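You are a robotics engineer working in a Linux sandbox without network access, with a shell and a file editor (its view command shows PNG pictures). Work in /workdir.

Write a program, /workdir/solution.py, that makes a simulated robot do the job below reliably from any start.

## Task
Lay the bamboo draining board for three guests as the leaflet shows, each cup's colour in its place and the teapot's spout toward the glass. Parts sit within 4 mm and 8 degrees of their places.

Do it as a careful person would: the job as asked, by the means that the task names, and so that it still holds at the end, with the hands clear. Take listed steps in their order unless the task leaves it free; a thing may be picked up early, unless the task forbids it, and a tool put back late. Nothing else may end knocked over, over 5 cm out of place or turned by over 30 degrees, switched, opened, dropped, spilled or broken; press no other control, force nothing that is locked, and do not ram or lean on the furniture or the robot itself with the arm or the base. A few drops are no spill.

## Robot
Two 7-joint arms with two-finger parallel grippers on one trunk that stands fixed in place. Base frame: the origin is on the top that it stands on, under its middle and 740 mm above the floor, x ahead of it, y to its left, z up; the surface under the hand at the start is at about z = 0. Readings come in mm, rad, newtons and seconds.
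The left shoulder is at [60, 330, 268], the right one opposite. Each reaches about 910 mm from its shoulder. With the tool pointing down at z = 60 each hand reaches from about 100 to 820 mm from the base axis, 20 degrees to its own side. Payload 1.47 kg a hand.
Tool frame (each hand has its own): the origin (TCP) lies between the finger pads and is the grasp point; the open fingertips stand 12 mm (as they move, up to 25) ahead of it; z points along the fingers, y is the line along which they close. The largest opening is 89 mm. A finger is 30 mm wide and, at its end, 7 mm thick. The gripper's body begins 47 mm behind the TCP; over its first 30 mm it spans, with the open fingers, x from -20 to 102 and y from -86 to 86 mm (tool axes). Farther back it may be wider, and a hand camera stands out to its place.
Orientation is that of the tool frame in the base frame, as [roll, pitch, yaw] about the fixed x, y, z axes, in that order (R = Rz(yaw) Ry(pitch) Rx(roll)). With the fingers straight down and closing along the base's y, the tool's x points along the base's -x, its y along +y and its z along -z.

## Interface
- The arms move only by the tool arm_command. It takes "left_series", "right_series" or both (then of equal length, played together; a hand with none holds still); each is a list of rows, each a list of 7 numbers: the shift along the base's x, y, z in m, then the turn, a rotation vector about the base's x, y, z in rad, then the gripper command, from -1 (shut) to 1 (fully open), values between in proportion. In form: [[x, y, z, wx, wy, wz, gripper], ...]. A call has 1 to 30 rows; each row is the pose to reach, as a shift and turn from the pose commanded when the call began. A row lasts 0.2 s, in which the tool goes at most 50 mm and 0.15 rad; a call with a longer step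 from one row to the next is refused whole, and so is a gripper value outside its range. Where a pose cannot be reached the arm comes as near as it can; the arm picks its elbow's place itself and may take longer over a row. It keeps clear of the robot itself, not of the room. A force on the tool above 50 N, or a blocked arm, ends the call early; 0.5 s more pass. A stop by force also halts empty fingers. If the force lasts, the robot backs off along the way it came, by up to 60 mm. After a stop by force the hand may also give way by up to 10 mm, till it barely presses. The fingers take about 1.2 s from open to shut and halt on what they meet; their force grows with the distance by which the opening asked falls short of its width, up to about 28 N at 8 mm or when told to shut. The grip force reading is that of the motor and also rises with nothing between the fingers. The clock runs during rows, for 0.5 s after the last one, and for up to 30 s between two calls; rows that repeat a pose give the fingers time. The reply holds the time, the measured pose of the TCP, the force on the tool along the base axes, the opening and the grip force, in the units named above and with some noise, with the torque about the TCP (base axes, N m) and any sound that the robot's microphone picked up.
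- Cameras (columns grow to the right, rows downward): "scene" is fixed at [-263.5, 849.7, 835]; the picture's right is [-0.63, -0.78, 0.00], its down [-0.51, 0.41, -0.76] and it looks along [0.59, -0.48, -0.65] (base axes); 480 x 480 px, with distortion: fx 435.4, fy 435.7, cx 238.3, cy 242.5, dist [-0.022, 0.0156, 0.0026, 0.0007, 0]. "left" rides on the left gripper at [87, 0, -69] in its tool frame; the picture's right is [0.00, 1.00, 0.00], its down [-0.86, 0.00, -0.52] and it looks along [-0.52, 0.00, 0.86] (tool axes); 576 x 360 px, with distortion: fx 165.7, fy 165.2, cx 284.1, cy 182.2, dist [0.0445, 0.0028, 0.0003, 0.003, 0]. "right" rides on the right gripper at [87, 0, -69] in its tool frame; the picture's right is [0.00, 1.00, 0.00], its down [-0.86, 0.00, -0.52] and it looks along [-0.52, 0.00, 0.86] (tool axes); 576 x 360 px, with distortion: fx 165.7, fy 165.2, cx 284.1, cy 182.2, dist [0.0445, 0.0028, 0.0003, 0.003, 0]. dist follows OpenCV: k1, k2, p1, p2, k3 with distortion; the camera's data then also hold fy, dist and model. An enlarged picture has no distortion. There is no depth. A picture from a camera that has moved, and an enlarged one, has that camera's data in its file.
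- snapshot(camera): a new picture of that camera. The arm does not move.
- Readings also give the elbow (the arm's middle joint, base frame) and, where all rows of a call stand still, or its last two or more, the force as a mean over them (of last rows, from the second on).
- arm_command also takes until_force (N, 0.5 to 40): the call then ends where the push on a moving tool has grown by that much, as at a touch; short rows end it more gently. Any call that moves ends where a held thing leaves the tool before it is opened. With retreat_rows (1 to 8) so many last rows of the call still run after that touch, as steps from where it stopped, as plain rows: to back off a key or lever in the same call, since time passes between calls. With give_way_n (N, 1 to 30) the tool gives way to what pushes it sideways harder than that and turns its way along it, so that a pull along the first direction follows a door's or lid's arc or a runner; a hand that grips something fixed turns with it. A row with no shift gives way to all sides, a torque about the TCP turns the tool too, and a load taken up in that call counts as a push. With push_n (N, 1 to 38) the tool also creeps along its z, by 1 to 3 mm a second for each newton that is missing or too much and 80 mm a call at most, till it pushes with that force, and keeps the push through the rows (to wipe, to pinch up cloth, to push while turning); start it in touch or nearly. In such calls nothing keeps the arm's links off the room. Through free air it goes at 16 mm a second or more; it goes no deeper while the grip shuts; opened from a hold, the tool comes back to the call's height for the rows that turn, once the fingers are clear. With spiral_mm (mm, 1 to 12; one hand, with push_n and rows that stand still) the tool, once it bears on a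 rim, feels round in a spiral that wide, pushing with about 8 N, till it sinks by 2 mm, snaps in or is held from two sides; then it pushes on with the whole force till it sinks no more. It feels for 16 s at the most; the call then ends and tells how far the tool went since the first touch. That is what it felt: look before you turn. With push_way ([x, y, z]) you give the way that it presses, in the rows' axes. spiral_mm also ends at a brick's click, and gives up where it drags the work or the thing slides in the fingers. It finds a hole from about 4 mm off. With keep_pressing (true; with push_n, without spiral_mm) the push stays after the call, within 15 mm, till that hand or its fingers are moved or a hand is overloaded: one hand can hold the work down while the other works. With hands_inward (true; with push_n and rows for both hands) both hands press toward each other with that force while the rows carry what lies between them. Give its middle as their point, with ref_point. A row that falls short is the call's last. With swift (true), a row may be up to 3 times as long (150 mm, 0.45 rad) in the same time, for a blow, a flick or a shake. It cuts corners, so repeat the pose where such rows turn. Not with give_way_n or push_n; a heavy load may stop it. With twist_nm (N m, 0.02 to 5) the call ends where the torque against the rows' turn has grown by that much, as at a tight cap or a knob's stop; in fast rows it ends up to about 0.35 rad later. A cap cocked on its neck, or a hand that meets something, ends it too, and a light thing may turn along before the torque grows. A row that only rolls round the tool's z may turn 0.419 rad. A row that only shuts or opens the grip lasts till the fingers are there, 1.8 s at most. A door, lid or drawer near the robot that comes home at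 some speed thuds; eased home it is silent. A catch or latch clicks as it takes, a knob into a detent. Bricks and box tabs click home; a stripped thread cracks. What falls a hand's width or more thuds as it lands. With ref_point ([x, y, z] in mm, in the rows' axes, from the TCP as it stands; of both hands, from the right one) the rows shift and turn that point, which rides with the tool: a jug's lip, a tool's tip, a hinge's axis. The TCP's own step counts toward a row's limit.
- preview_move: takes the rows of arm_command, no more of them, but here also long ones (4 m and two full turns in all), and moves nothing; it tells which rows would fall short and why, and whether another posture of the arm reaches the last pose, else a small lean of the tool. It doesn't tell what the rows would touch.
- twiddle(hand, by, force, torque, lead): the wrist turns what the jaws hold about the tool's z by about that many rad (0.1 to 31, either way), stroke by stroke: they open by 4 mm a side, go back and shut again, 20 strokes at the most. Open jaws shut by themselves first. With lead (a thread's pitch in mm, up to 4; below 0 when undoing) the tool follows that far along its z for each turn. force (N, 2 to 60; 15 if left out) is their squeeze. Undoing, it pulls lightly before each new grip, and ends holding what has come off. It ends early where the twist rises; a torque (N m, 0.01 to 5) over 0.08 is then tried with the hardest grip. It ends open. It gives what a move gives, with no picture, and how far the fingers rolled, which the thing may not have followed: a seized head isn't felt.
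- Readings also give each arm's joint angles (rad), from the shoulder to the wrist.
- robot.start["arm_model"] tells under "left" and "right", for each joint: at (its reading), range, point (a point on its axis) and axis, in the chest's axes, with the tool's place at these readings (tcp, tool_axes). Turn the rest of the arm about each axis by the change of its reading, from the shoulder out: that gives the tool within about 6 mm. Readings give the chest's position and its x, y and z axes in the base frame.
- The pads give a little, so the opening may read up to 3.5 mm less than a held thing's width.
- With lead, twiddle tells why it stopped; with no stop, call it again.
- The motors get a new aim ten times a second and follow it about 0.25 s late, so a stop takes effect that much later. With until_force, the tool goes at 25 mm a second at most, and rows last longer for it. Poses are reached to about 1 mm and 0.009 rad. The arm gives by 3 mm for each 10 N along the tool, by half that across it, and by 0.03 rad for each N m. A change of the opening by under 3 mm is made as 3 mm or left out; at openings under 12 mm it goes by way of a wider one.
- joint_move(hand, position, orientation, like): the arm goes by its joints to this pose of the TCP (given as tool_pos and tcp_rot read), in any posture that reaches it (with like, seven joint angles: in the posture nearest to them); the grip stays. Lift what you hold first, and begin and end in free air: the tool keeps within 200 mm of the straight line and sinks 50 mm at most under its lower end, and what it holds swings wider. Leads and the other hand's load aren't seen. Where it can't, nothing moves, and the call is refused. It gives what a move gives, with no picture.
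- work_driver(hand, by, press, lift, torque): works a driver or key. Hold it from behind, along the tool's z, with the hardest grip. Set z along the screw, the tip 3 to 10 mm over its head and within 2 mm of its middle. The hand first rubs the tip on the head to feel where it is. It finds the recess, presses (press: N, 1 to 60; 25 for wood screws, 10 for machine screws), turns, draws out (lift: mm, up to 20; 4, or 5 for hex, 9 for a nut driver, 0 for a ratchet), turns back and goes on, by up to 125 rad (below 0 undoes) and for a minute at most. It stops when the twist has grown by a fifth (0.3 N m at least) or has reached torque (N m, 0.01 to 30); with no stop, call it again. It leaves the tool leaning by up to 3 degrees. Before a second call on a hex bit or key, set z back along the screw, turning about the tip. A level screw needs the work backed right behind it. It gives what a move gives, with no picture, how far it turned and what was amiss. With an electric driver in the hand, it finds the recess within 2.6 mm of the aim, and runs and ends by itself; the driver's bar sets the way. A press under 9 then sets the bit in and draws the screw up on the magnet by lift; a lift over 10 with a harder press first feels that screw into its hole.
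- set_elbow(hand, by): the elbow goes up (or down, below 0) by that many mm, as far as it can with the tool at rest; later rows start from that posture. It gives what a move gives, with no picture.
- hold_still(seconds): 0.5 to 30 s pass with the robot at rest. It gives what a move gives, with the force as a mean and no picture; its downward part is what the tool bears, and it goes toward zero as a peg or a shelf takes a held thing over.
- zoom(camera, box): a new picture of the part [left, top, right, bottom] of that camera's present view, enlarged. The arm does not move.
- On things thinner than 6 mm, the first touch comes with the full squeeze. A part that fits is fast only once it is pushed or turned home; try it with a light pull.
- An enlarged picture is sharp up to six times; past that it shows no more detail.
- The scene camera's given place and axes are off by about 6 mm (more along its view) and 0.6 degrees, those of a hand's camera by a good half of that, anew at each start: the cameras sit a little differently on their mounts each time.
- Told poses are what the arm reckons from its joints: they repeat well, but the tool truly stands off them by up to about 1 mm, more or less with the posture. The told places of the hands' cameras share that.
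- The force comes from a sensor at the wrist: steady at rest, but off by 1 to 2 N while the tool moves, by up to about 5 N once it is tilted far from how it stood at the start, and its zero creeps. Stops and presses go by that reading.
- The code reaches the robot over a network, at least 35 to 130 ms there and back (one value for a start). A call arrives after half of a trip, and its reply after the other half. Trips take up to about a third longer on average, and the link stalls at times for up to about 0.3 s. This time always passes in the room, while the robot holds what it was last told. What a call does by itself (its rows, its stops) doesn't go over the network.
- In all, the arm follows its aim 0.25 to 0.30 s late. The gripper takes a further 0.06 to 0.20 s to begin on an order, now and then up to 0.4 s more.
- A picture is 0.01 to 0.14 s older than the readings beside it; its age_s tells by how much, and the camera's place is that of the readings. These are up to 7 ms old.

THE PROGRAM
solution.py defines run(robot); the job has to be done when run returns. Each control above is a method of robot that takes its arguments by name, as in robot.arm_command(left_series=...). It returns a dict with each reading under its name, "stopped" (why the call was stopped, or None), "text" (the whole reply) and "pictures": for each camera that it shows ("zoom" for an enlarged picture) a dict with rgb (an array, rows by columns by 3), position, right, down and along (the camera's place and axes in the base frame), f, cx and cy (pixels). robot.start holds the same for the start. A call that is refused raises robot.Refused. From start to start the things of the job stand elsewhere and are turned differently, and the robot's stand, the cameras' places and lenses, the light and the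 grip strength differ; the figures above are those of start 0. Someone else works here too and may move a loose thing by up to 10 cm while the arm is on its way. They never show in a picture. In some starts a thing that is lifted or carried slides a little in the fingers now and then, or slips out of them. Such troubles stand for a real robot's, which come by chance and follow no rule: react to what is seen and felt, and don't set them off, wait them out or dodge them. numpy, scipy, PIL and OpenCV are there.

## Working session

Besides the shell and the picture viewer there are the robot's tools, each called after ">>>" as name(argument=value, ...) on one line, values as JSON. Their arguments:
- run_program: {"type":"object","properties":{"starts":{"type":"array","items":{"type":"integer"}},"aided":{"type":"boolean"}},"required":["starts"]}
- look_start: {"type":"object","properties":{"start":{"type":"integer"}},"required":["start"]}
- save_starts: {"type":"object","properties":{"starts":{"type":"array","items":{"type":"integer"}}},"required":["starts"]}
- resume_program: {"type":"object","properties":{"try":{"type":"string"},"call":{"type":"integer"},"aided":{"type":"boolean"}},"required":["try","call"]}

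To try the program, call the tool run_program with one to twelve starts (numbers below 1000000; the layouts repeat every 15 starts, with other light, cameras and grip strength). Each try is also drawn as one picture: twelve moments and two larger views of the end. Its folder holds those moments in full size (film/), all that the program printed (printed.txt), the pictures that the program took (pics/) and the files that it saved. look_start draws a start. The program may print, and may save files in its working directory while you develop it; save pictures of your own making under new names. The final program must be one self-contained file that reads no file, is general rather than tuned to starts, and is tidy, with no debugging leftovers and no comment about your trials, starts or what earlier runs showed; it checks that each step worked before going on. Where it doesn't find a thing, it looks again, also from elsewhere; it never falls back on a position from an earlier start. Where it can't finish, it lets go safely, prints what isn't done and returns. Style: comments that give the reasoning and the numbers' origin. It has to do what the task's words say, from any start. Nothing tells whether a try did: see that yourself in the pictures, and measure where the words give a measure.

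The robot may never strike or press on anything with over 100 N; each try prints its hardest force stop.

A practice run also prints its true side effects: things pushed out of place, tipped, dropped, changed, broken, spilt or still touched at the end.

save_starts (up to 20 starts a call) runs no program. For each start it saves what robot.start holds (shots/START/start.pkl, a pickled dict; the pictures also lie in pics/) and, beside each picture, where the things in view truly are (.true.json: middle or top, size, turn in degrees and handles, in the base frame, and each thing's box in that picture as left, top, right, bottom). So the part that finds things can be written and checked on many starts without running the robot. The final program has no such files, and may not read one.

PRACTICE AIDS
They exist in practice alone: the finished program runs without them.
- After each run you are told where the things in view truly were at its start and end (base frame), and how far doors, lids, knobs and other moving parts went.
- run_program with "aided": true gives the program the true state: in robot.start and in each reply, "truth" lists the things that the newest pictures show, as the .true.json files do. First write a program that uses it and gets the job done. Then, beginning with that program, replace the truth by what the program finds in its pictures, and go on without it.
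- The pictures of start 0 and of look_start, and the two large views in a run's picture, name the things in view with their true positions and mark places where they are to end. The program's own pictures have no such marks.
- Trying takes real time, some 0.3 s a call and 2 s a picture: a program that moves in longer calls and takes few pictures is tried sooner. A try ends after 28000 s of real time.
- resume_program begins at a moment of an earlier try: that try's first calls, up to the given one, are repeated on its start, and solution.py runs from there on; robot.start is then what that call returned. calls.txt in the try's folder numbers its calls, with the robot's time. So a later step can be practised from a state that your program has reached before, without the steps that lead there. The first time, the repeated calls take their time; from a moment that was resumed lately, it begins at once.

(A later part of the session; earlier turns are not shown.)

```bash
cd /workdir && cat src/10_geometry.py src/20_shapes.py
```

```text
import itertools
from collections import Counter
from dataclasses import dataclass
from functools import cache, cached_property

import cv2
import numpy as np
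from scipy import fft, ndimage
from scipy.spatial import Delaunay
from scipy.spatial.transform import Rotation

# ---------------------------------------------------------------------------
# Geometry.  Lengths are in mm, angles in rad, poses are 4 x 4 matrices.
# ---------------------------------------------------------------------------

UP = np.array([0.0, 0.0, 1.0])


def pose_of(position=(0, 0, 0), turn=(0, 0, 0)):
    pose = np.eye(4)
    pose[:3, :3] = Rotation.from_rotvec(turn).as_matrix()
    pose[:3, 3] = position
    return pose


def upright(x, y, z=0.0, yaw=0.0):
    return pose_of((x, y, z), (0, 0, yaw))


def raised(pose, by):
    return upright(0, 0, by) @ pose


def apply(pose, points):
    return np.asarray(points, float) @ pose[:3, :3].T + pose[:3, 3]


def inverse(pose):
    return np.linalg.inv(pose)


def nudged(pose, step):
    """The pose shifted by step[:3] and turned about its own origin by step[3:]."""
    moved = pose_of(pose[:3, 3] + step[:3], step[3:])
    moved[:3, :3] = moved[:3, :3] @ pose[:3, :3]
    return moved


def yaw_of(pose):
    return np.arctan2(pose[1, 0], pose[0, 0])


def tilt_of(pose):
    return np.arccos(np.clip(pose[2, 2], -1, 1))


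def levelled(pose):
    return upright(*pose[:3, 3], yaw_of(pose))


def apart(a, b):
    """Distance between two poses as seen from above."""
    return np.hypot(*(a[:2, 3] - b[:2, 3]))


def wrap(angle, period=2 * np.pi):
    return (angle + period / 2) % period - period / 2


def corners(box):
    """The eight corners of a box given as (x0, x1, y0, y1, z0, z1)."""
    return np.array(list(itertools.product(box[0:2], box[2:4], box[4:6])), float)


# An outline is an array with one row for each edge point: its place, its
# tangent, and +1 / -1 / 0 for a brighter left side / right side / either.

def circle(radius, z, centre=(0, 0), bright=0, spacing=2.0):
    angle = np.linspace(0, 2 * np.pi, max(16, int(2 * np.pi * radius / spacing)), endpoint=False)
    cos, sin, one = np.cos(angle), np.sin(angle), np.ones_like(angle)
    return np.c_[centre[0] + radius * cos, centre[1] + radius * sin, z * one, -sin, cos, 0 * one, bright * one]


def segment(start, end, bright=0, spacing=2.0):
    start, end = np.array(start, float), np.array(end, float)
    length = np.linalg.norm(end - start)
    count = max(1, int(length / spacing))
    points = start + np.outer((np.arange(count) + 0.5) / count, end - start)
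    return np.c_[points, np.tile((end - start) / length, (count, 1)), np.full(count, bright)]


def polygon(ends, bright=0, spacing=2.0):
    return np.vstack([segment(a, b, bright, spacing) for a, b in zip(ends, ends[1:] + ends[:1])])


def rectangle(length, width, z, centre=(0, 0), bright=0, spacing=2.0):
    return polygon([(centre[0] + i * length / 2, centre[1] + j * width / 2, z)
                    for i, j in ((-1, -1), (1, -1), (1, 1), (-1, 1))], bright, spacing)


def carried(pose, outline):
    return np.c_[apply(pose, outline[:, :3]), outline[:, 3:6] @ pose[:3, :3].T, outline[:, 6]]



# ---------------------------------------------------------------------------
# The things of the job.  Their sizes are measured from close pictures; each
# has its origin in the middle of its foot, and z up.
# ---------------------------------------------------------------------------

@dataclass(eq=False)
class Shape:
    edges: np.ndarray        # its sharp edges
    body: list               # blocks that enclose it: (x, y, half length, half width, rounding, top, slant toward y)
    width: float = 0.0       # between the pads, as the gripper reads it
    tips: float = 0.0        # how high over its foot the fingertips go
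    period: float = 0.0      # the turn after which it looks the same; 0 if it is round
    grain: float = 1.0       # of the grid on which it is searched for
    skirt: np.ndarray = None  # edges at the foot of a wall, which show only from their right side
    tubes: np.ndarray = None  # an outline of centre lines, with a radius in the last column
    skin: np.ndarray = None  # points all over a rounded body, where its edges alone would tell too little
    plan: np.ndarray = None  # the level outline that is searched for; by default the edges level with the first
    stands: np.ndarray = None  # of a part on its side: where its upright frame lies

    def __post_init__(self):
        if self.plan is None:
            self.plan = self.edges[self.edges[:, 2] == self.edges[:1, 2]]

    @property
    def height(self):
        return max(block[5] for block in self.body)

    @property
    def radius(self):
        return max(np.hypot(abs(x) + length, abs(y) + width) + rounding for x, y, length, width, rounding, *_ in self.body)

    @cached_property
    def hulls(self):
        """For each block, points round its bottom and its top."""
        ring = circle(1.0, 0.0)[:, :2] @ pose_of(turn=(0, 0, 0.01))[:2, :2]
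        return [np.array([(u, v + slant * z, z) for u, v in (x, y) + np.sign(ring) * (length, width) + rounding * ring
                          for z in (0, top)]) for x, y, length, width, rounding, top, slant in self.body]

    def with_silhouette(self, outline, pose, eye):
        """This outline less what the rounded body hides, and that body's own outline against what lies behind it."""
        sight = apply(pose, self.skin) - eye
        middle = sight.mean(axis=0)
        axes = Rotation.align_vectors([UP], [middle])[0].as_matrix()

        def flat(rays):
            return (np.linalg.norm(middle) * (rays @ axes[:2].T) / (rays @ axes[2])[:, None]).astype(np.float32)

        ring = sight[cv2.convexHull(flat(sight), returnPoints=False)[:, 0]]
        ring = np.vstack([ring, ring[0]])
        way = np.r_[0, np.cumsum(np.linalg.norm(np.diff(flat(ring), axis=0), axis=1))]
        points = np.array([np.interp(np.arange(0, way[-1], 1.0), way, column) for column in ring.T]).T
        rays = points / np.linalg.norm(points, axis=1, keepdims=True)
        along = np.roll(rays, -1, axis=0) - np.roll(rays, 1, axis=0)
        along /= np.linalg.norm(along, axis=1, keepdims=True)
        edges = outline[:, :3] - eye
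        hidden = ((edges - middle) @ middle > 0) & (Delaunay(flat(ring)).find_simplex(flat(edges)) >= 0)
        return np.vstack([outline[~hidden], np.c_[eye + points, along, np.zeros(len(points))]])

    def turned_like(self, pose, other):
        """Of the poses in which it looks the same, the one that is turned most nearly like the other."""
        turn = yaw_of(inverse(pose) @ other)
        return pose @ upright(0, 0, 0, turn - wrap(turn, self.period) if self.period else turn)

    def tube_outline(self, pose, eye):
        """Round tubes have no edges; their sides lie square to the line of sight."""
        lines = carried(pose, self.tubes)
        side = np.cross(lines[:, 3:6], lines[:, :3] - eye)
        side *= lines[:, 6:] / np.linalg.norm(side, axis=1, keepdims=True)
        outline = np.vstack([np.c_[lines[:, :3] + sign * side, lines[:, 3:6], np.zeros(len(lines))] for sign in (-1, 1)])
        # Behind the belly they are hidden, and before it they are clay on clay.
        sight = outline[:, :3] - eye
        miss = np.linalg.norm(np.cross(sight, apply(pose, BELLY) - eye), axis=1) / np.linalg.norm(sight, axis=1)
        return outline[miss > self.width / 2 + 3]

    def outline_from(self, pose, eye):
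        outlines = [carried(pose, self.edges)]
        if self.skirt is not None:
            skirt = carried(pose, self.skirt)
            sight = eye - skirt[:, :3]
            facing = (np.cross(skirt[:, 3:6], pose[:3, 2]) * sight).sum(axis=1) / np.linalg.norm(sight, axis=1)
            outlines.append(skirt[facing > 0.15])
        if self.tubes is not None:
            outlines.append(self.tube_outline(pose, eye))
        return np.vstack(outlines) if self.skin is None else self.with_silhouette(np.vstack(outlines), pose, eye)


def drum(radius, top, x=0.0, y=0.0):
    return x, y, 0.0, 0.0, radius, top, 0.0


def slab(length, width, top, x=0.0, y=0.0, slant=0.0):
    return x, y, length / 2, width / 2, 0.0, top, slant


def rim(outer, inner, z):
    return np.vstack([circle(outer, z, spacing=1.5), circle(inner, z, spacing=1.5)])


def turned(profile):
    """Points on a round body whose outside runs through these (radius, z)."""
    return np.vstack([circle(radius, z)[:, :3] for radius, z in profile])


def on_its_side(shape, side, tilt):
    """A round part as it lies, tilted so far: the origin is under its middle, and x points to its mouth."""
    stands = pose_of(turn=(0, tilt, 0)) @ pose_of((0, 0, -shape.height / 2))
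    stands = raised(stands, -apply(stands, turned(side))[:, 2].min())
    skin = apply(stands, turned(side))
    ends = [(z - shape.height / 2, sign * radius, shape.width / 2) for sign in (1, -1) for radius, z in side[::sign]]
    return Shape(carried(stands, shape.edges), [slab(2 * abs(skin[:, 0]).max(), shape.width, skin[:, 2].max())],
                 width=shape.width, tips=shape.width / 2 - 12, period=2 * np.pi, grain=shape.width / 14,
                 skin=skin, plan=polygon(ends), stands=stands)


def tube(joints):
    """A centre line through these (x, z, radius) in the teapot's middle plane."""
    return np.vstack([np.c_[line[:, :6], np.linspace(a[2], b[2], len(line))]
                      for a, b in zip(joints, joints[1:])
                      for line in [segment((a[0], 0, a[1]), (b[0], 0, b[1]), spacing=1.5)]])


BOARD_TOP, POCKET_FLOOR = 35.0, 29.0
BELLY = (0, 0, 28)
JAR_SIDE = [(22.4, 0), (23.4, 10), (25.8, 34), (25.4, 46), (20.6, 58), (19.1, 72.5)]
GLASS_SIDE = [(20.3, 0), (22.4, 2), (25.2, 6), (26.6, 10), (28, 18), (28.9, 27), (28, 46), (26.9, 66)]
AROMA_CUP_SIDE = [(12, 0), (14, 6), (15.4, 14), (16.2, 22), (16.5, 50)]
SPOUT = [(30, 19, 6.0), (41, 26, 5.0), (46, 39, 3.9), (52, 47, 3.2)]
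HANDLE = [(-40 + 12 * np.cos(angle), 29 + 12 * np.sin(angle), 2.8) for angle in np.radians(np.arange(45, 316, 15))]

# The board's x runs to the robot's right and its y away from the robot.  Its
# top is brighter than the table and than the pockets, which tells the pockets'
# rims from their floors' edges.  The drain slots are too narrow to measure by.
BOARD = Shape(np.vstack([rectangle(360, 220, BOARD_TOP, bright=1, spacing=3)]
                        + [circle(radius, BOARD_TOP, (x, 48), -1) for x, radius in ((-118, 25.2), (0, 30.2), (118, 22.2))]
                        + [rectangle(102.4, 54.4, BOARD_TOP, (x, -66), -1, 3) for x in (-113, 0, 113)]),
              [slab(360, 220, BOARD_TOP)], period=2 * np.pi, grain=3.0)

# The leaflet is an A3 sheet that leans back on a stand; its origin is the middle of its lower edge.
SHEET = [(-210, 0, 0), (210, 0, 0), (210, 134, 265), (-210, 134, 265)]
LEAFLET = Shape(polygon(SHEET, 1, 4), [slab(420, 196, 265, y=97, slant=134 / 265)], period=2 * np.pi, grain=3.0)

# The fingertips stop short of whatever the part is to stand in, and the pads cover its widest place.
JAR = Shape(circle(19.1, 72.5, spacing=1.0), [drum(26, 60), drum(20, 73)], width=50, tips=25,
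            skirt=np.vstack([circle(18, 61, bright=1, spacing=0.5), circle(20.1, 61, spacing=1.0), circle(22.4, 0, spacing=1.0)]))
REST = Shape(rim(29, 20.2, 18), [drum(29, 18)], width=58, tips=8)
GLASS = Shape(rim(26.9, 23.8, 66), [drum(29, 66)], width=58, tips=18, skin=turned(GLASS_SIDE))
TEAPOT = Shape(rim(19.9, 16.8, 50), [drum(29, 50), slab(112, 12, 50)], width=58, tips=15, period=2 * np.pi,
               tubes=np.vstack([tube(SPOUT), tube(HANDLE)]))
LID = Shape(np.vstack([circle(21, 8.8, spacing=1.0), circle(4, 28.9, spacing=1.0)]), [drum(21, 16), drum(7.5, 29)],
            width=14.5, tips=18, skirt=circle(21, 7, spacing=1.0),
            skin=turned([(5.6, 17), (7, 20), (7.1, 24.5), (4, 28.9)]))
SIEVE = Shape(rim(29.4, 26.3, 26), [drum(29.5, 26)], width=59, tips=18.5)
COASTER = Shape(np.vstack([rectangle(99.3, 51.3, 17), circle(13.6, 17, (-26, 0)), circle(13.6, 17, (26, 0))]),
                [slab(100, 52, 17)], width=52, tips=8, period=np.pi, grain=1.5)
AROMA_CUP = Shape(rim(16.5, 13.4, 50), [drum(16.5, 50)], width=33, tips=26)
TASTING_CUP = Shape(rim(24.5, 21.4, 31), [drum(24.5, 31)], width=49, tips=18)

# What is taller than its foot is wide may tip over if it slips, and then rests on the stretch of its side under its weight.
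FALLEN = {JAR: on_its_side(JAR, JAR_SIDE, 1.6), GLASS: on_its_side(GLASS, GLASS_SIDE, 1.53),
          AROMA_CUP: on_its_side(AROMA_CUP, AROMA_CUP_SIDE, 1.55)}

# The robot's own stand: both arms' columns, and the camera pole with its drum and plate.
STAND = Shape(np.zeros((0, 7)), [drum(62, 340, 60, 330), drum(62, 340, 60, -330), drum(52, 75, -5),
                                 slab(202, 60, 112, -29), drum(25, 900, -10)])
# The table is 1400 by 850 mm, with the board near its middle and a wall at its left end.
TABLE_HALF, TABLE_FRONT = 690.0, 760.0
WALL = Shape(np.zeros((0, 7)), [slab(3000, 100, 2000, y=50)])

# The guests' colours from the left, as log(green / red) and log(blue / green) inside a cup.
# A colour cast moves these by up to 0.2, under half of the way from one to another.
TINTS = {"green": (0.4, -0.38), "white": (0.0, -0.1), "blue": (0.58, 0.63)}

# The leaflet's steps in their order: the part, its shape, what it stands on,
# its foot's place on that, and how deep it sinks in there.  The teapot's x is
# its spout, and the glass lies toward the board's +x.
STEPS = ([("leaf jar", JAR, "board", (-118, 48, POCKET_FLOOR), 6),
          ("pot rest", REST, "board", (0, 48, POCKET_FLOOR), 6),
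          ("glass", GLASS, "board", (118, 48, POCKET_FLOOR), 6),
          ("teapot", TEAPOT, "pot rest", (0, 0, 13), 5),
          ("sieve", SIEVE, "glass", (0, 0, 50.2), 16),
          ("lid", LID, "teapot", (0, 0, 42.6), 7)]
         + [(f"{guest} cups' coaster", COASTER, "board", (113 * (k - 1), -66, POCKET_FLOOR), 6) for k, guest in enumerate(TINTS)]
         + [(f"{guest} aroma cup", AROMA_CUP, f"{guest} cups' coaster", (-26, 0, 12.1), 5) for guest in TINTS]
         + [(f"{guest} tasting cup", TASTING_CUP, f"{guest} cups' coaster", (26, 0, 12.1), 5) for guest in TINTS])
```

```bash
cd /workdir && cat src/60_planner.py
```

```text
# ---------------------------------------------------------------------------
# Choosing the arm, the grip and the way.
# ---------------------------------------------------------------------------

OPEN_TO_PICK, OPEN_TO_LEAVE = 14, 10  # wider than the part, both sides together
HOVER = 60.0                          # of the fingertips or a part's foot over their aim, for a first look
RELAY = 2.5                           # the cost of setting a part down on its way
TALL = 200.0                          # the stand, the leaflet and the wall are taller, the parts lower
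# (radius, greatest azimuth) by which a way may go: round the leaflet, off the wall, or out from beside the trunk.
DETOURS = (None, (430, np.pi), (330, np.pi), (400, 0.9), (330, 0.4))
LEANS = (0.0, 0.17, -0.17, 0.35, -0.35, 0.52, -0.52)


def grips_for(shape):
    """The tool's poses in a part's frame, each with a cost for being less than the plain one."""
    # The teapot is held by its belly, with the spout toward the camera or away from it.
    angles = [end + off for end in (0, np.pi) for off in (0, 0.4, -0.4)] if shape is TEAPOT else [0.0]
    # A coaster can be held toward one end, as far as the 30 mm pads stay on it; but
    # the farther out it is held, the likelier it is to fall end over end if it slips.
    shifts = (0, 12, -12, 23, -23, 34, -34) if shape is COASTER else [0]
    for lean, angle, shift in itertools.product(LEANS, angles, shifts):
        # A leaning finger is set so that the part's axis runs slantwise over its pad from near the lower corner.
        aside = 20 * np.sin(lean)
        height = shape.tips + (15 - abs(aside)) * abs(np.sin(lean))
        grip = tool_pose((shift, 0, height), angle, lean) @ pose_of((-aside, 0, -fingertip(shape.width)))
        yield 6 * abs(lean) + abs(np.sin(angle)) + (shift / 20) ** 2, grip


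def slanted_grip(shape):
    """For a part on its side: the tool leans 45 degrees toward its mouth, and as far the other way once it stands.

    The pads' lower corners then lie 19 mm under their middles, and the camera
    comes down to 39 mm under the TCP, so the pads go 38 mm up the part.
    """
    x, _, z = apply(shape.stands, (0, 0, 38))
    return tool_pose((x, 0, max(z, 23)), 0, -np.pi / 4) @ pose_of((0, 0, 12 - fingertip(shape.width)))


def hover_height(shape):
    return shape.height - shape.tips + HOVER


@dataclass
class Plan:
    cost: float
    arm: Arm = None
    pick: np.ndarray = None  # the tool's pose on the part
    spot: np.ndarray = None  # where on the table the part goes first; None if it goes straight to its place or onto its foot


class Planner:
    def __init__(self, scene, arms):
        self.scene, self.arms = scene, arms
        self.refused = []  # (arm, tool pose) that the robot turned out not to reach

    def link_room(self, arm, tool):
        """The robot keeps its links off itself but not off the wall or the leaflet."""
        tall = [row for thing in (self.scene.wall, self.scene.leaflet) if thing.offset is not None for row in thing.blocks()]
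        return gap(arm.link_points(tool), np.array(tall)) - LINK_RADIUS

    def berth(self, arm, points):
        """How far these points of a hand lie beyond where the robot may refuse to go, for fear of meeting itself.

        Its previews keep up to 80 mm off a column's axis, and 135 mm off the other arm's from the shoulder up.
        """
        return min((np.hypot(*(points[:, :2] - other.shoulder[:2]).T)
                    - np.where((other is not arm) & (points[:, 2] > 200), 135, 80)).min() for other in self.arms)

    def strain(self, arm, tool, rise, opening, blocks):
        """How awkward it is to come down to this pose from so far above it; infinite if it can't be done."""
        slack = min(arm.slack(tool), arm.slack(raised(tool, rise)))
        twist = abs(arm.stance_of(tool)[3])
        if slack < 0 or twist > MAX_TWIST or any(
                other is arm and apart(pose, tool) < 12 and np.abs(pose - tool)[:3, :3].max() < 0.3
                for other, pose in self.refused):
            return np.inf
        points = apply(tool, hand_points(round(opening)))
        # What is lower than the fingertips is what the part stands on.
        room = min(gap(points, blocks[blocks[:, 5] > points[:, 2].min() - 0.5]), self.link_room(arm, tool),
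                   gap(arm.wrist_at(tool)[None], blocks[blocks[:, 5] < TALL]) - LINK_RADIUS)
        berth = min(self.berth(arm, points), self.berth(arm, points + rise * UP))
        if room < 3 or berth < -20 or points[:, 2].min() < 1:
            return np.inf
        bend = min(arm.bend(tool), arm.bend(raised(tool, rise)))
        return ((max(0, 15 - room) / 10) ** 2 + (max(0, 40 - slack) / 30) ** 2 + (max(0, 10 - berth) / 8) ** 2
                + (max(0, 0.5 - bend) / 0.25) ** 2 + 0.05 * twist ** 2)

    def best_turn(self, arm, thing, pose, grip, rise, opening):
        """The strain and the tool's pose for the best of the ways round in which the part is the same."""
        blocks = self.scene.blocks(thing)
        tools = [pose @ upright(0, 0, 0, turn) @ grip for turn in np.arange(0, 6.28, thing.shape.period or np.pi / 12)]
        return min(((self.strain(arm, tool, rise, opening, blocks), tool) for tool in tools), key=lambda pair: pair[0])

    def best_place(self, arm, thing, goal, grip):
        return self.best_turn(arm, thing, goal, grip, thing.sink + HOVER, thing.shape.width + OPEN_TO_LEAVE)

    def picks(self, thing, pose):
        """All workable (cost, arm, grip, tool) for the part at this pose, the best first."""
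        shape = thing.shape
        options = [(cost + strain, arm, grip, tool) for arm in self.arms for cost, grip in grips_for(shape)
                   for strain, tool in [self.best_turn(arm, thing, pose, grip, hover_height(shape), shape.width + OPEN_TO_PICK)]]
        return sorted((option for option in options if option[0] < np.inf), key=lambda option: option[0])

    def best_move(self, thing, picks, goal):
        best = Plan(np.inf)
        for cost, arm, grip, tool in picks:
            if cost >= best.cost:
                break
            cost += self.best_place(arm, thing, goal, grip)[0]
            if cost < best.cost:
                best = Plan(cost, arm, tool)
        return best

    def free_spots(self, thing, arms):
        """Open places on the table, those first that are handy for these arms and not far from the part."""
        _, front, y0, y1 = self.scene.table
        blocks, spots = self.scene.blocks(thing), []
        for x, y in itertools.product(np.arange(110, front - 150, 30), np.arange(y0 + 80, y1 - 80, 30)):
            room = gap(np.array([(x, y, 0)]), blocks) - thing.shape.radius
            if room > 25:
                stretch = max(80, *(arm.stretch(x, y) for arm in arms))
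                spots.append((stretch + 4 * max(0, 45 - room) + 0.1 * apart(thing.pose, upright(x, y)), x, y))
        chosen = []
        for _, x, y in sorted(spots):
            if all(apart(spot, upright(x, y)) > 80 for spot in chosen):
                chosen.append(upright(x, y))
        turns = np.arange(0, thing.shape.period, np.pi / 3) if thing.shape.period else [0.0]
        return [spot @ upright(0, 0, 0, turn) for spot in chosen[:4] for turn in turns]

    def plan_for(self, thing):
        """Straight to its place if that is easy, else by way of the table, to change the grip or the hand."""
        picks = self.picks(thing, levelled(thing.pose))
        best = self.best_move(thing, picks, thing.goal)
        if picks and best.cost > 4:
            for spot in self.free_spots(thing, [picks[0][1]]) + self.free_spots(thing, self.arms):
                first = self.best_move(thing, picks, spot)
                # A poor grip counts only half for a part that is merely set down on the table.
                cost = first.cost / 2 + RELAY
                if cost < best.cost:
                    cost += self.best_move(thing, self.picks(thing, spot), thing.goal).cost
                    if cost < best.cost:
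                        best = Plan(cost, first.arm, first.pick, spot)
        return best

    def plan_upright(self, thing):
        """Stand a fallen part up where it lies, or first carry it to where there is room for that."""
        shape, blocks = thing.shape, self.scene.blocks(thing)

        def from_here(pose):
            tool = pose @ slanted_grip(shape)
            return min((Plan(self.strain(arm, tool, hover_height(shape), shape.width + OPEN_TO_PICK, blocks), arm, tool)
                        for arm in self.arms), key=lambda plan: plan.cost)

        best, picks = from_here(levelled(thing.pose)), self.picks(thing, levelled(thing.pose))
        for spot in self.free_spots(thing, [picks[0][1]]) if picks and best.cost > RELAY else []:
            first = self.best_move(thing, picks, spot)
            cost = first.cost + RELAY + from_here(spot).cost
            if cost < best.cost:
                best = Plan(cost, first.arm, first.pick, spot)
        return best

    def plan(self, thing):
        """The coasters are all alike, so the loose one that is easiest to move takes this one's part."""
        twins = [part for part in self.scene.parts if part is thing or (
            part.shape is thing.shape is COASTER and part.offset is not None and not part.is_home)]
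        plans = []
        for twin in twins:
            thing.swap(twin)
            plans.append((self.plan_upright(thing) if thing.has_fallen else self.plan_for(thing), twin))
            thing.swap(twin)
        best, twin = min(plans, key=lambda pair: pair[0].cost)
        if best.cost == np.inf:
            raise NoRoom(f"no hand has room to move the {thing.name}")
        thing.swap(twin)
        return best

    def plan_aside(self, thing):
        """To some open place on the table."""
        picks = self.picks(thing, levelled(thing.pose))
        for spot in self.free_spots(thing, [picks[0][1]]) if picks else []:
            best = self.best_move(thing, picks, spot)
            if best.arm is not None and apart(spot, thing.pose) > 80:
                return Plan(best.cost, best.arm, best.pick, spot)
        raise NoRoom(f"no hand has room to move the {thing.name} aside")

    def way(self, arm, goal, detours):
        """Stances that lead to a pose over everything, and no higher than needed: a part that slips falls less far.

        The first is straight over the hand and the last straight over the goal.
        """
        held = [thing for thing in self.scene.parts if thing.carrier is arm]
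        # Someone may have moved a loose part by up to 100 mm, and a lost one may be anywhere, even on the board.
        unsure = [drum(part.shape.radius + 100, part.points[:, 2].max(), *part.pose[:2, 3]) for part in self.scene.loose()]
        unsure += [drum(2000, BOARD_TOP + part.shape.height) for part in self.scene.lost()]
        blocks = np.vstack([self.scene.blocks(*held), *((*block, 0) for block in unsure)])
        points = np.vstack([hand_points(round(arm.opening)),
                            *(apply(thing.offset, np.vstack(thing.shape.hulls)) for thing in held)])

        tall = blocks[:, 5] > TALL

        def tall_room(tool):
            """Off what can't be passed over; the robot's berth has a margin of its own, and gets 20 mm's credit."""
            hand = apply(tool, points)
            return min(gap(hand, blocks[tall]), self.berth(arm, hand) + 20)

        if gap(apply(goal, points), blocks[tall]) < 1:
            raise OutOfReach(f"no room there for the {arm.side} hand")
        tight = [(tool, tall_room(tool)) for tool in (arm.aim, goal)]

        def is_clear(tool, room):
            # Where a way begins or ends close to something tall, the room need only grow from there.
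            needed = min(room, *(least - 1 + apart(tool, end) / 8 for end, least in tight))
            return (arm.slack(tool) >= -3 and gap(apply(tool, points), blocks[~tall]) >= room
                    and tall_room(tool) >= needed and self.link_room(arm, tool) >= 2)

        def clear(a, b, room):
            change = np.abs(b - a)
            count = 2 + int((change[0] + a[0] * change[1] + change[2] + 100 * change[3] + 300 * change[4]) / 20)
            return all(is_clear(arm.tool_at(stance), room) for stance in np.linspace(a, b, count))

        ends = np.array([arm.stance_of(arm.aim), arm.stance_of(goal)])
        # A detour has to save 90 mm of height.
        options = sorted(itertools.product(np.arange(ends[:, 2].min(), 460, 15), detours),
                         key=lambda option: option[0] + 90 * bool(option[1]))
        for room, (height, detour) in itertools.product((20, 10, 2), options):
            stances = list(np.maximum(ends, (-np.inf, -np.inf, height, -np.inf, -np.inf)))
            if detour:
                radius, azimuth = detour
                stances[1:1] = [np.array([radius, np.clip(end[1], -azimuth, azimuth), *end[2:]]) for end in stances]
            if all(clear(a, b, room) for a, b in zip(stances, stances[1:])):
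                return stances
        raise OutOfReach(f"no clear way for the {arm.side} hand")
```

```bash
cd /workdir && cat src/70_job.py
```

```text
# ---------------------------------------------------------------------------
# The job.
# ---------------------------------------------------------------------------

TOUCH = 5.0         # N; the force reading is off by up to 2 N while the tool moves
SQUEEZE = 5.0       # mm, for about 17 N; fingers told to shut would snap at a part as it slips, and throw it over
FULL_SQUEEZE = 9.0  # for pressing on a part, and for the coasters: they can't fall over, but swivel when held off their middle
SURVEY_HEIGHT = 300  # of the TCP, which keeps the fingertips over the leaflet's 265 mm
PARK_HEIGHT = 450    # over the other hand's camera, and so out of its pictures
TRIES = 18           # for one part; every fifth goes to a fresh look at everything
# Twists at which the camera's 120 degrees add up to a circle.  From one place a round thing
# passes for a smaller one nearer by, so a search has to see everything from two.
ALL_ROUND = (-2.1, 0.0, 2.1)
TWICE_ROUND = (-2.6, -1.56, -0.52, 0.52, 1.56, 2.6)


class Job:
    def __init__(self, robot):
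        self.arms = [Arm(robot, side) for side in ("left", "right")]
        self.scene = Scene()
        self.planner = Planner(self.scene, self.arms)
        self.parked = set()

    # Moving about.

    def follow(self, arm, stances):
        rise = stances[0][2] - arm.aim[2, 3]
        if rise > 1 and not arm.slide(raised(arm.aim, rise)):
            raise Trouble(f"the {arm.side} hand could not rise")
        for a, b in zip(stances, stances[1:]):
            # The joints bow a way by about 12 mm in 160, which is within the room left for it.
            # A leaning tool strays from the blend as it twists or tips, so it goes in shorter pieces too.
            radius, _, height, twist, lean = abs(b - a)
            pieces = 1 + int(max(np.hypot(radius, height) / 160, lean / 0.55, twist * max(abs(a[4]), abs(b[4])) / 0.8))
            for stance in np.linspace(a, b, pieces + 1)[1:]:
                arm.swing(arm.tool_at(stance))

    def travel(self, arm, goal):
        """Straight up, across by the joints, and straight down to the goal."""
        stances = self.planner.way(arm, goal, DETOURS)
        log("  travel", arm.side, np.array(stances))  #D
        self.parked.discard(arm)
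        try:
            self.follow(arm, stances)
        except OutOfReach:
            # The robot knows its own body better; the widest detour keeps farthest from it.
            self.follow(arm, self.planner.way(arm, goal, DETOURS[-1:]))
        if not arm.slide(goal):
            raise OutOfReach(f"the {arm.side} hand could not come down")

    def park(self, arm):
        """High up and out to its own side, as far as the wall lets it."""
        if arm not in self.parked:
            sideways = self.scene.wall.pose[1, 3] - 150 - arm.shoulder[1]
            goal = arm.tool_at((330, min(0.9 * arm.outward, np.arcsin(np.clip(sideways / 330, -0.3, 1))), PARK_HEIGHT, 0, 0))
            try:
                self.travel(arm, goal)
            except OutOfReach:
                # High over everything, the robot can be left to find its own way round its body.
                arm.slide(raised(arm.aim, PARK_HEIGHT - arm.aim[2, 3]))
                arm.swing(goal)
            self.parked.add(arm)

    def use(self, arm):
        for other in self.arms:
            if other is not arm:
                self.park(other)

    def look_from(self, arm, x, y, height, look, twists=ALL_ROUND):
        """The pictures that look() takes as the wrist turns, from over this point or as near to it as is easy."""
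        self.use(arm)
        radius, azimuth, *_ = arm.stance_of(tool_pose((x, y, height), 0))
        azimuth, views = np.clip(azimuth, -MAX_AZIMUTH, MAX_AZIMUTH), []
        for twist in sorted(twists, reverse=bool(arm.stance_of(arm.aim)[3] > 0)):
            # Near the other arm the robot may refuse; a look from farther back then has to do.
            for limit in (560, 460, 360):
                try:
                    self.travel(arm, arm.tool_at((np.clip(radius, 330, limit), azimuth, height, twist, 0)))
                except OutOfReach:
                    continue
                views += look()
                break
        return views

    def handiest(self, x, y):
        return min(self.arms, key=lambda arm: arm.stretch(x, y))

    # Finding things.

    def look_at_board(self, arm, count):
        """In so many pictures side by side."""
        cuts = np.linspace(-175, 175, count + 1)
        return [view for left, right in zip(cuts, cuts[1:]) for view in arm.look_at(
            apply(self.scene.board.pose, corners((left - 10, right + 10, -110, 110, BOARD_TOP, 100))))]

    def find_board(self):
        """Nothing is known yet, so the hands stay high, each in front of its own shoulder."""
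        for arm in self.arms:
            arm.slide(raised(arm.aim, max(0, SURVEY_HEIGHT + 30 - arm.aim[2, 3])))
        views = []
        for twist, azimuth in ((0, -0.4), (2, -0.3), (-2, -0.3)):
            # The hand that is farther over on the other's side makes room first.
            for arm in sorted(self.arms, key=lambda arm: arm.outward * arm.aim[1, 3]):
                arm.swing(arm.tool_at((420, azimuth * arm.outward, SURVEY_HEIGHT + 30, twist, 0)))
                views += arm.look_wide(2)
            guesses = search(BOARD, views, (100, 650, -650, 650), 3)
            # The cameras' mounts are not measured yet, so pictures disagree by some millimetres.
            pose, score, _ = best_fit(BOARD, guesses, views, FLAT * 7, (12, 8, 5, 3, 2))
            log("board", pose[:3, 3], score)  #D
            if score > THERE:
                self.scene.lay_out(pose)
                return
        raise Trouble("the board is not to be seen")

    def survey(self):
        """Each hand looks all round from two stations on its side, and measures its mount on the board."""
        scene, views = self.scene, []
        for arm in self.arms:
            x, y = scene.board.pose[:2, 3]
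            high = [view for aside in (430, 150)
                    for view in self.look_from(arm, 350, y + arm.outward * aside, SURVEY_HEIGHT, lambda: arm.look_wide(3))]
            low = self.look_from(arm, x, y, 180, lambda: self.look_at_board(arm, 2))
            arm.mount, pose = fit_mount(BOARD, scene.board.pose, high + low)
            score, _ = support(BOARD, pose, low)
            log("mount", arm.mount[:3, 3], Rotation.from_matrix(arm.mount[:3, :3]).as_rotvec() * 1000, pose[:3, 3], np.degrees(yaw_of(pose)), score)  #D
            if score < FOUND:
                raise Trouble("the board is not where it was first seen")
            scene.board.put(pose)
            views += high
        scene.find_leaflet(views)
        scene.find(scene.parts, views, scene.table)

    def look_for_lost(self, x, y, reach):
        """Look all round from over a point for whatever is missing."""
        lost = self.scene.lost()
        if lost:
            arm = self.handiest(x, y)
            views = self.look_from(arm, x, y, SURVEY_HEIGHT, lambda: arm.look_wide(3), TWICE_ROUND)
            x0, x1, y0, y1 = self.scene.table
            self.scene.find(lost, views, (max(x0, x - reach), min(x1, x + reach), max(y0, y - reach), min(y1, y + reach)))

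    def look_everywhere(self):
        """A part on its side is recognised only from within some 250 mm, so the stations stand close together."""
        y = self.scene.board.pose[1, 3]
        stations = [upright(x, y + aside) for x in (220, 460) for aside in (-450, -150, 150, 450)]
        for station in sorted(stations, key=lambda station: apart(station, self.scene.last_loss)):
            self.look_for_lost(*station[:2, 3], 450)

    def check_board(self, views):
        """Measure the board afresh: a hand's errors then drop out of its aim."""
        scene = self.scene
        pose, score, seen = scene.measure(scene.board, views, 130, UPRIGHT)
        # From low down, the parts on it may leave too little in sight to tell anything.
        if seen > 0.25:
            if score < FOUND:
                raise Trouble("the board is not to be seen")
            scene.board.put(pose)

    def check_board_round(self, arm, place, reach):
        self.check_board(arm.look_at(corners((*around(place, reach), BOARD_TOP, BOARD_TOP))))

    def check_neighbours(self, arm, place, thing):
        """Someone may have moved a thing by up to 100 mm, and the hand needs some 90 mm round it."""
        scene = self.scene
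        views = arm.look_at(corners((*around(place, 170), 0, 50)))
        for other in (scene.board, *scene.loose()):
            if other is not thing and gap(place[None, :3, 3] * (1, 1, 0), np.array(other.blocks())) < 100:
                last = other.state
                _, score, seen = scene.measure(other, views, 6, FLAT)
                # If it turns up nowhere else, it may just be in shade, and its place is still kept clear of.
                if score < THERE and seen > 0.5 and not self.look_nearby(other, views):
                    other.state = last

    def look_nearby(self, thing, views):
        """Search these pictures for a thing that is not where it was; tells whether it turned up."""
        scene, last = self.scene, thing.pose
        if thing is scene.board:
            pose, score, seen = scene.measure(thing, views, 130, FLAT)
            thing.put(pose)
            return score > FOUND and seen > 0.3
        scene.forget(thing)
        scene.find([thing], views, around(last, 140))
        return thing.offset is not None

    def measure_close(self, arm, thing, freedom):
        return self.scene.measure(thing, arm.look_at(thing.surround), 12, freedom)

    def sight(self, arm, thing, freedom):
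        """Measure a part from close by.  If it is gone, look for it, and have the step begun again."""
        pose, score, seen = self.measure_close(arm, thing, freedom)
        if score > GONE and seen > 0.25:
            return thing.seen_at(pose)
        x, y = thing.pose[:2, 3]
        if not self.look_nearby(thing, arm.look_wide(2)):
            self.look_for_lost(x, y, 250)
        raise Trouble(f"the {thing.name} is not where it was")

    def inspect(self):
        """Measure everything on the board from all round, and check the cups' colours."""
        scene = self.scene
        x, y = scene.board.pose[:2, 3]
        arm = self.handiest(x, y)
        views = self.look_from(arm, x, y, 220, lambda: self.look_at_board(arm, 3))
        self.check_board(views)
        for part in scene.parts:
            if part.carrier is not None:
                # Little shows of a part that bears another; how that one stands tells the rest.
                freedom = FLAT if any(other.carrier is part for other in scene.parts) else ASKEW
                pose, score, seen = scene.measure(part, views, 6, freedom)
                if seen > 0.7 and not (score > THERE and part.sits(pose)):
                    # Nothing that was laid is touched again without a closer look.
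                    x, y = part.pose[:2, 3]
                    arm = self.handiest(x, y)
                    close = self.look_from(arm, x, y, 170, lambda: arm.look_at(part.surround))
                    pose, score, seen = scene.measure(part, close, 12, freedom)
                if seen > 0.7 and score > GONE:
                    part.seen_at(pose)
                elif seen > 0.7:
                    scene.forget(part)
                log("  inspect", part.name, None if part.offset is None else (inverse(part.goal) @ part.pose)[:3, 3], part.is_home)  #D
        scene.sort_by_colour([part for part in scene.parts if part.carrier is not None], views)

    # Handling a part.

    def approach(self, arm, tool, rise):
        """Go to so far over a pose; one that the arm turns out not to reach is not planned again."""
        try:
            self.travel(arm, raised(tool, rise))
            if not arm.reaches(tool):
                raise OutOfReach(f"the {arm.side} hand does not reach down there")
        except OutOfReach:
            self.planner.refused.append((arm, tool))
            raise

    def lower(self, arm, tool):
        """Come down feeling for a touch; what is met on the way is left again at once."""
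        if not arm.slide(tool, 5, until_force=TOUCH):
            log("  stopped", arm.stopped, (arm.pose - tool)[:3, 3])  #D
            arm.slide(raised(arm.aim, 20))
            raise Trouble(f"the {arm.side} hand met something")

    def pick(self, thing, plan):
        arm, shape, planned = plan.arm, thing.shape, levelled(thing.pose)
        grip, opening = inverse(planned) @ plan.pick, shape.width + OPEN_TO_PICK
        on_table = planned[2, 3] < 3 and tilt_of(thing.pose) < 0.03
        self.use(arm)
        # The fingers narrow before they set out and widen only over the part.
        arm.grip(min(arm.asked, opening))
        self.approach(arm, plan.pick, hover_height(shape))
        arm.grip(opening)
        self.check_neighbours(arm, planned, thing)
        # Look from the hover, from just over the part, and with the fingers round it.
        for rise, freedom in ((shape.height - shape.tips + 10, FLAT), (0, UPRIGHT)):
            self.sight(arm, thing, freedom if on_table else ASKEW)
            if thing.is_home:
                raise Trouble(f"the {thing.name} is in its place after all")
            tool = shape.turned_like(levelled(thing.pose), planned) @ grip
            if apart(tool, plan.pick) > 10 or self.planner.strain(arm, tool, 0, opening, self.scene.blocks(thing)) == np.inf:
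                raise Trouble(f"things have moved round the {thing.name}")
            self.lower(arm, raised(tool, rise))
        self.sight(arm, thing, UPRIGHT if on_table else ASKEW)
        arm.grip(shape.width - (FULL_SQUEEZE if shape is COASTER else SQUEEZE))
        log("  gripped", arm.opening, "offset", (inverse(arm.pose) @ thing.pose)[:3, 3])  #D
        if arm.is_empty or arm.opening > shape.width + 2.5:
            arm.grip(opening)
            raise Trouble(f"the fingers did not close on the {thing.name} as they should")
        thing.put(thing.pose, arm)
        self.scene.begun = True
        self.check_hold(thing)
        arm.slide(raised(arm.aim, 20), 7)
        self.check_hold(thing)
        if thing.pose[2, 3] < planned[2, 3] + 10:
            # Half of the lift went into sliding, so the pads have lost its widest place: better to grip afresh.
            arm.slide(raised(arm.aim, -20), 2, until_force=TOUCH)
            self.let_go(thing, planned, False)
            raise Trouble(f"the {thing.name} has slid in the fingers")

    def check_hold(self, thing):
        """Measure how a part sits in the fingers, where it may have slid."""
        arm = thing.carrier
        if arm.is_empty:
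            raise Trouble(f"the {thing.name} has slipped")
        # In the slanted grip the rim is seen edge-on, which tells nothing sure.
        if abs(thing.offset[2, 2]) > 0.8:
            pose, score, _ = self.measure_close(arm, thing, ASKEW)
            log("  hold", arm.opening, (inverse(arm.pose) @ pose)[:3, 3])  #D
            if score > THERE:
                thing.put(pose, arm)

    def goal_seen(self, thing, spot, reach):
        """Where the held part is to go, by a fresh look."""
        if spot is not None:
            return spot
        arm, base = thing.carrier, thing.base
        self.check_board_round(arm, thing.goal, reach)
        if base is not self.scene.board:
            pose, score, seen = self.scene.measure(base, arm.look_at(base.points), 3, FLAT)
            if seen > 0.5 and score < GONE:
                self.scene.forget(base)
                raise Trouble(f"the {base.name} is not where it was")
            if seen > 0.5 and score > 0.65:
                base.put(pose, base.carrier)
        return thing.goal

    def carry(self, thing, spot, sink):
        """Bring the held part over its goal, and once more if the goal has moved or the part has swivelled meanwhile."""
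        arm, goal = thing.carrier, thing.goal if spot is None else spot
        for _ in range(4):
            strain, tool = self.planner.best_place(arm, thing, goal, inverse(thing.offset))
            if strain == np.inf:
                break
            try:
                self.approach(arm, tool, sink + HOVER)
            except OutOfReach:
                continue
            finally:
                self.check_hold(thing)
            planned, goal = goal, self.goal_seen(thing, spot, 150)
            self.check_neighbours(arm, goal, thing)
            if apart(planned, goal) < 10 and tilt_of(thing.pose) < 0.2:
                return goal
        raise NoRoom(f"the {arm.side} hand has no room to set the {thing.name} down")

    def place(self, thing, spot):
        """Set the held part into its seat, or down on this spot of the table."""
        arm, sink = thing.carrier, thing.sink if spot is None else 0
        goal = self.carry(thing, spot, sink)

        def aim(rise):
            return raised(thing.shape.turned_like(goal, thing.pose) @ inverse(thing.offset), rise)

        self.lower(arm, aim(sink + 5))
        for attempt in range(4):
            self.check_hold(thing)
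            goal = self.goal_seen(thing, spot, 110)
            arm.slide(aim(sink + 2))
            log("  over", (inverse(goal) @ thing.pose)[:3, 3], "tool err", (arm.pose - arm.aim)[:3, 3])  #D
            arm.slide(aim(-8), 2, until_force=TOUCH - 1)
            log("  down", (inverse(goal) @ thing.pose)[:3, 3], bool(arm.stopped))  #D
            if attempt > 0 and thing.pose[2, 3] - goal[2, 3] > 3:
                # Twice on the seat's edge: the aim is off by more than the play, so feel round for the seat.
                arm.grip(thing.shape.width - FULL_SQUEEZE)
                arm.slide(arm.aim, push_n=6, spiral_mm=4, push_way=[0, 0, -1])
                log("  spiral", (inverse(goal) @ thing.pose)[:3, 3], arm.reply["text"][:500])  #D
                self.check_hold(thing)
            if thing.pose[2, 3] - goal[2, 3] < 3 or attempt == 3:
                break
            arm.slide(raised(arm.aim, 5))
        self.let_go(thing, goal, spot is None)

    def let_go(self, thing, goal, on_base):
        arm, shape = thing.carrier, thing.shape
        pose = shape.turned_like(thing.pose, goal)
        arm.grip(shape.width + OPEN_TO_LEAVE)
        thing.put(pose if on_base else upright(*pose[:2, 3], goal[2, 3], yaw_of(pose)), thing.base if on_base else None)
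        # Slowly, in case the part clings to a pad.
        arm.slide(raised(arm.aim, shape.height - shape.tips + 15), 12)
        if on_base:
            self.check_board_round(arm, goal, 110)
            self.sight(arm, thing, ASKEW)
        log("  left", (inverse(thing.goal if on_base else goal) @ thing.pose)[:3, 3], "home", thing.is_home)  #D

    def let_down(self, thing, spots):
        """With the hand leaning as it is, lower a part that may hang anyhow till the table bears it."""
        arm = thing.carrier
        for spot in spots:
            radius, azimuth, *_ = arm.stance_of(tool_pose(spot[:3, 3], 0))
            try:
                self.travel(arm, arm.tool_at((radius, azimuth, 150, 0, arm.stance_of(arm.aim)[4])))
                break
            except OutOfReach:
                continue
        # Twice a touch is enough to swivel it level again.
        arm.slide(raised(arm.aim, -arm.aim[2, 3]), 5, until_force=2 * TOUCH)

    def free_hand(self, thing):
        """Set a held part down anywhere on the table, or find where it fell."""
        arm = thing.carrier
        spots = self.planner.free_spots(thing, [arm])
        for spot in spots if not arm.is_empty else []:
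            try:
                return self.place(thing, spot)
            except NoRoom:
                continue
            except Trouble as trouble:
                log("TROUBLE (free_hand)", trouble)  #D
                break
        if not arm.is_empty:
            self.let_down(thing, spots)
        # Even a part that has slipped may have landed between the fingertips.
        arm.grip(thing.shape.width + OPEN_TO_LEAVE)
        x, y = thing.pose[:2, 3]
        self.scene.forget(thing)
        self.look_for_lost(x, y, 300)
        if any(part.carrier is not None for part in self.scene.parts):
            self.inspect()

    def move(self, thing, plan):
        log(thing.name, "plan", plan.cost, plan.arm.side, plan.arm.stance_of(plan.pick), None if plan.spot is None else plan.spot[:2, 3])  #D
        try:
            self.pick(thing, plan)
            if thing.has_fallen and plan.spot is None:
                thing.stand_up()
                self.free_hand(thing)
            else:
                self.place(thing, plan.spot)
        except Trouble as trouble:
            log("TROUBLE (move)", trouble)  #D
            if thing.carrier is plan.arm:
                self.free_hand(thing)
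            raise

    def take_stock(self):
        """When a step keeps failing, something is not where it is thought to be: look at everything afresh."""
        for arm in self.arms:
            self.park(arm)
        self.inspect()
        for part in self.scene.loose():
            self.scene.forget(part)
        self.look_for_lost(*self.scene.board.pose[:2, 3], 450)
        self.look_everywhere()

    def advance(self, thing):
        """Do the one thing that brings this part nearer to its place."""
        scene, planner = self.scene, self.planner
        # Parts that are up on the board or on another, but not in their places; the uppermost first.
        strays = [part for part in reversed(scene.parts)
                  if part is not thing and part.offset is not None and part.pose[2, 3] > 10 and not part.is_home]
        if thing.offset is None:
            self.look_everywhere()
        elif strays:
            self.move(strays[0], planner.plan_aside(strays[0]))
        else:
            try:
                plan = planner.plan(thing)
            except NoRoom:
                others = [part for part in scene.loose() if part is not thing and apart(part.pose, thing.pose) < 150]
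                if not others:
                    raise
                thing = min(others, key=lambda part: apart(part.pose, thing.pose))
                plan = planner.plan_aside(thing)
            self.move(thing, plan)

    def lay_parts(self):
        """Work on the first part that is not in its place; after any trouble, go on from what is then seen."""
        tries = dict.fromkeys(self.scene.parts, 0)
        while waiting := [part for part in self.scene.parts if not part.is_home]:
            thing = waiting[0]
            tries[thing] += 5 if thing.offset is None else 1
            if tries[thing] > TRIES:
                raise Trouble(f"giving up on the {thing.name}")
            try:
                if tries[thing] % 5 == 0:
                    self.take_stock()
                else:
                    self.advance(thing)
            except Trouble as trouble:
                print(trouble)
                log("TROUBLE", trouble)  #D

    def work(self):
        self.find_board()
        self.survey()
        self.look_everywhere()
        for _ in range(3):
            self.lay_parts()
            self.inspect()
            if all(part.is_home for part in self.scene.parts):
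                break

    def retire(self):
        for arm in self.arms:
            try:
                self.park(arm)
            except Trouble as trouble:
                print(trouble)


def run(robot):
    job = Job(robot)
    try:
        job.work()
    except Trouble as trouble:
        print(trouble)
    if job.scene.table is not None:
        job.retire()
    undone = [part.name for part in job.scene.parts if not part.is_home]
    print("Not done: " + ", ".join(undone) if undone else "The board is laid.")
```

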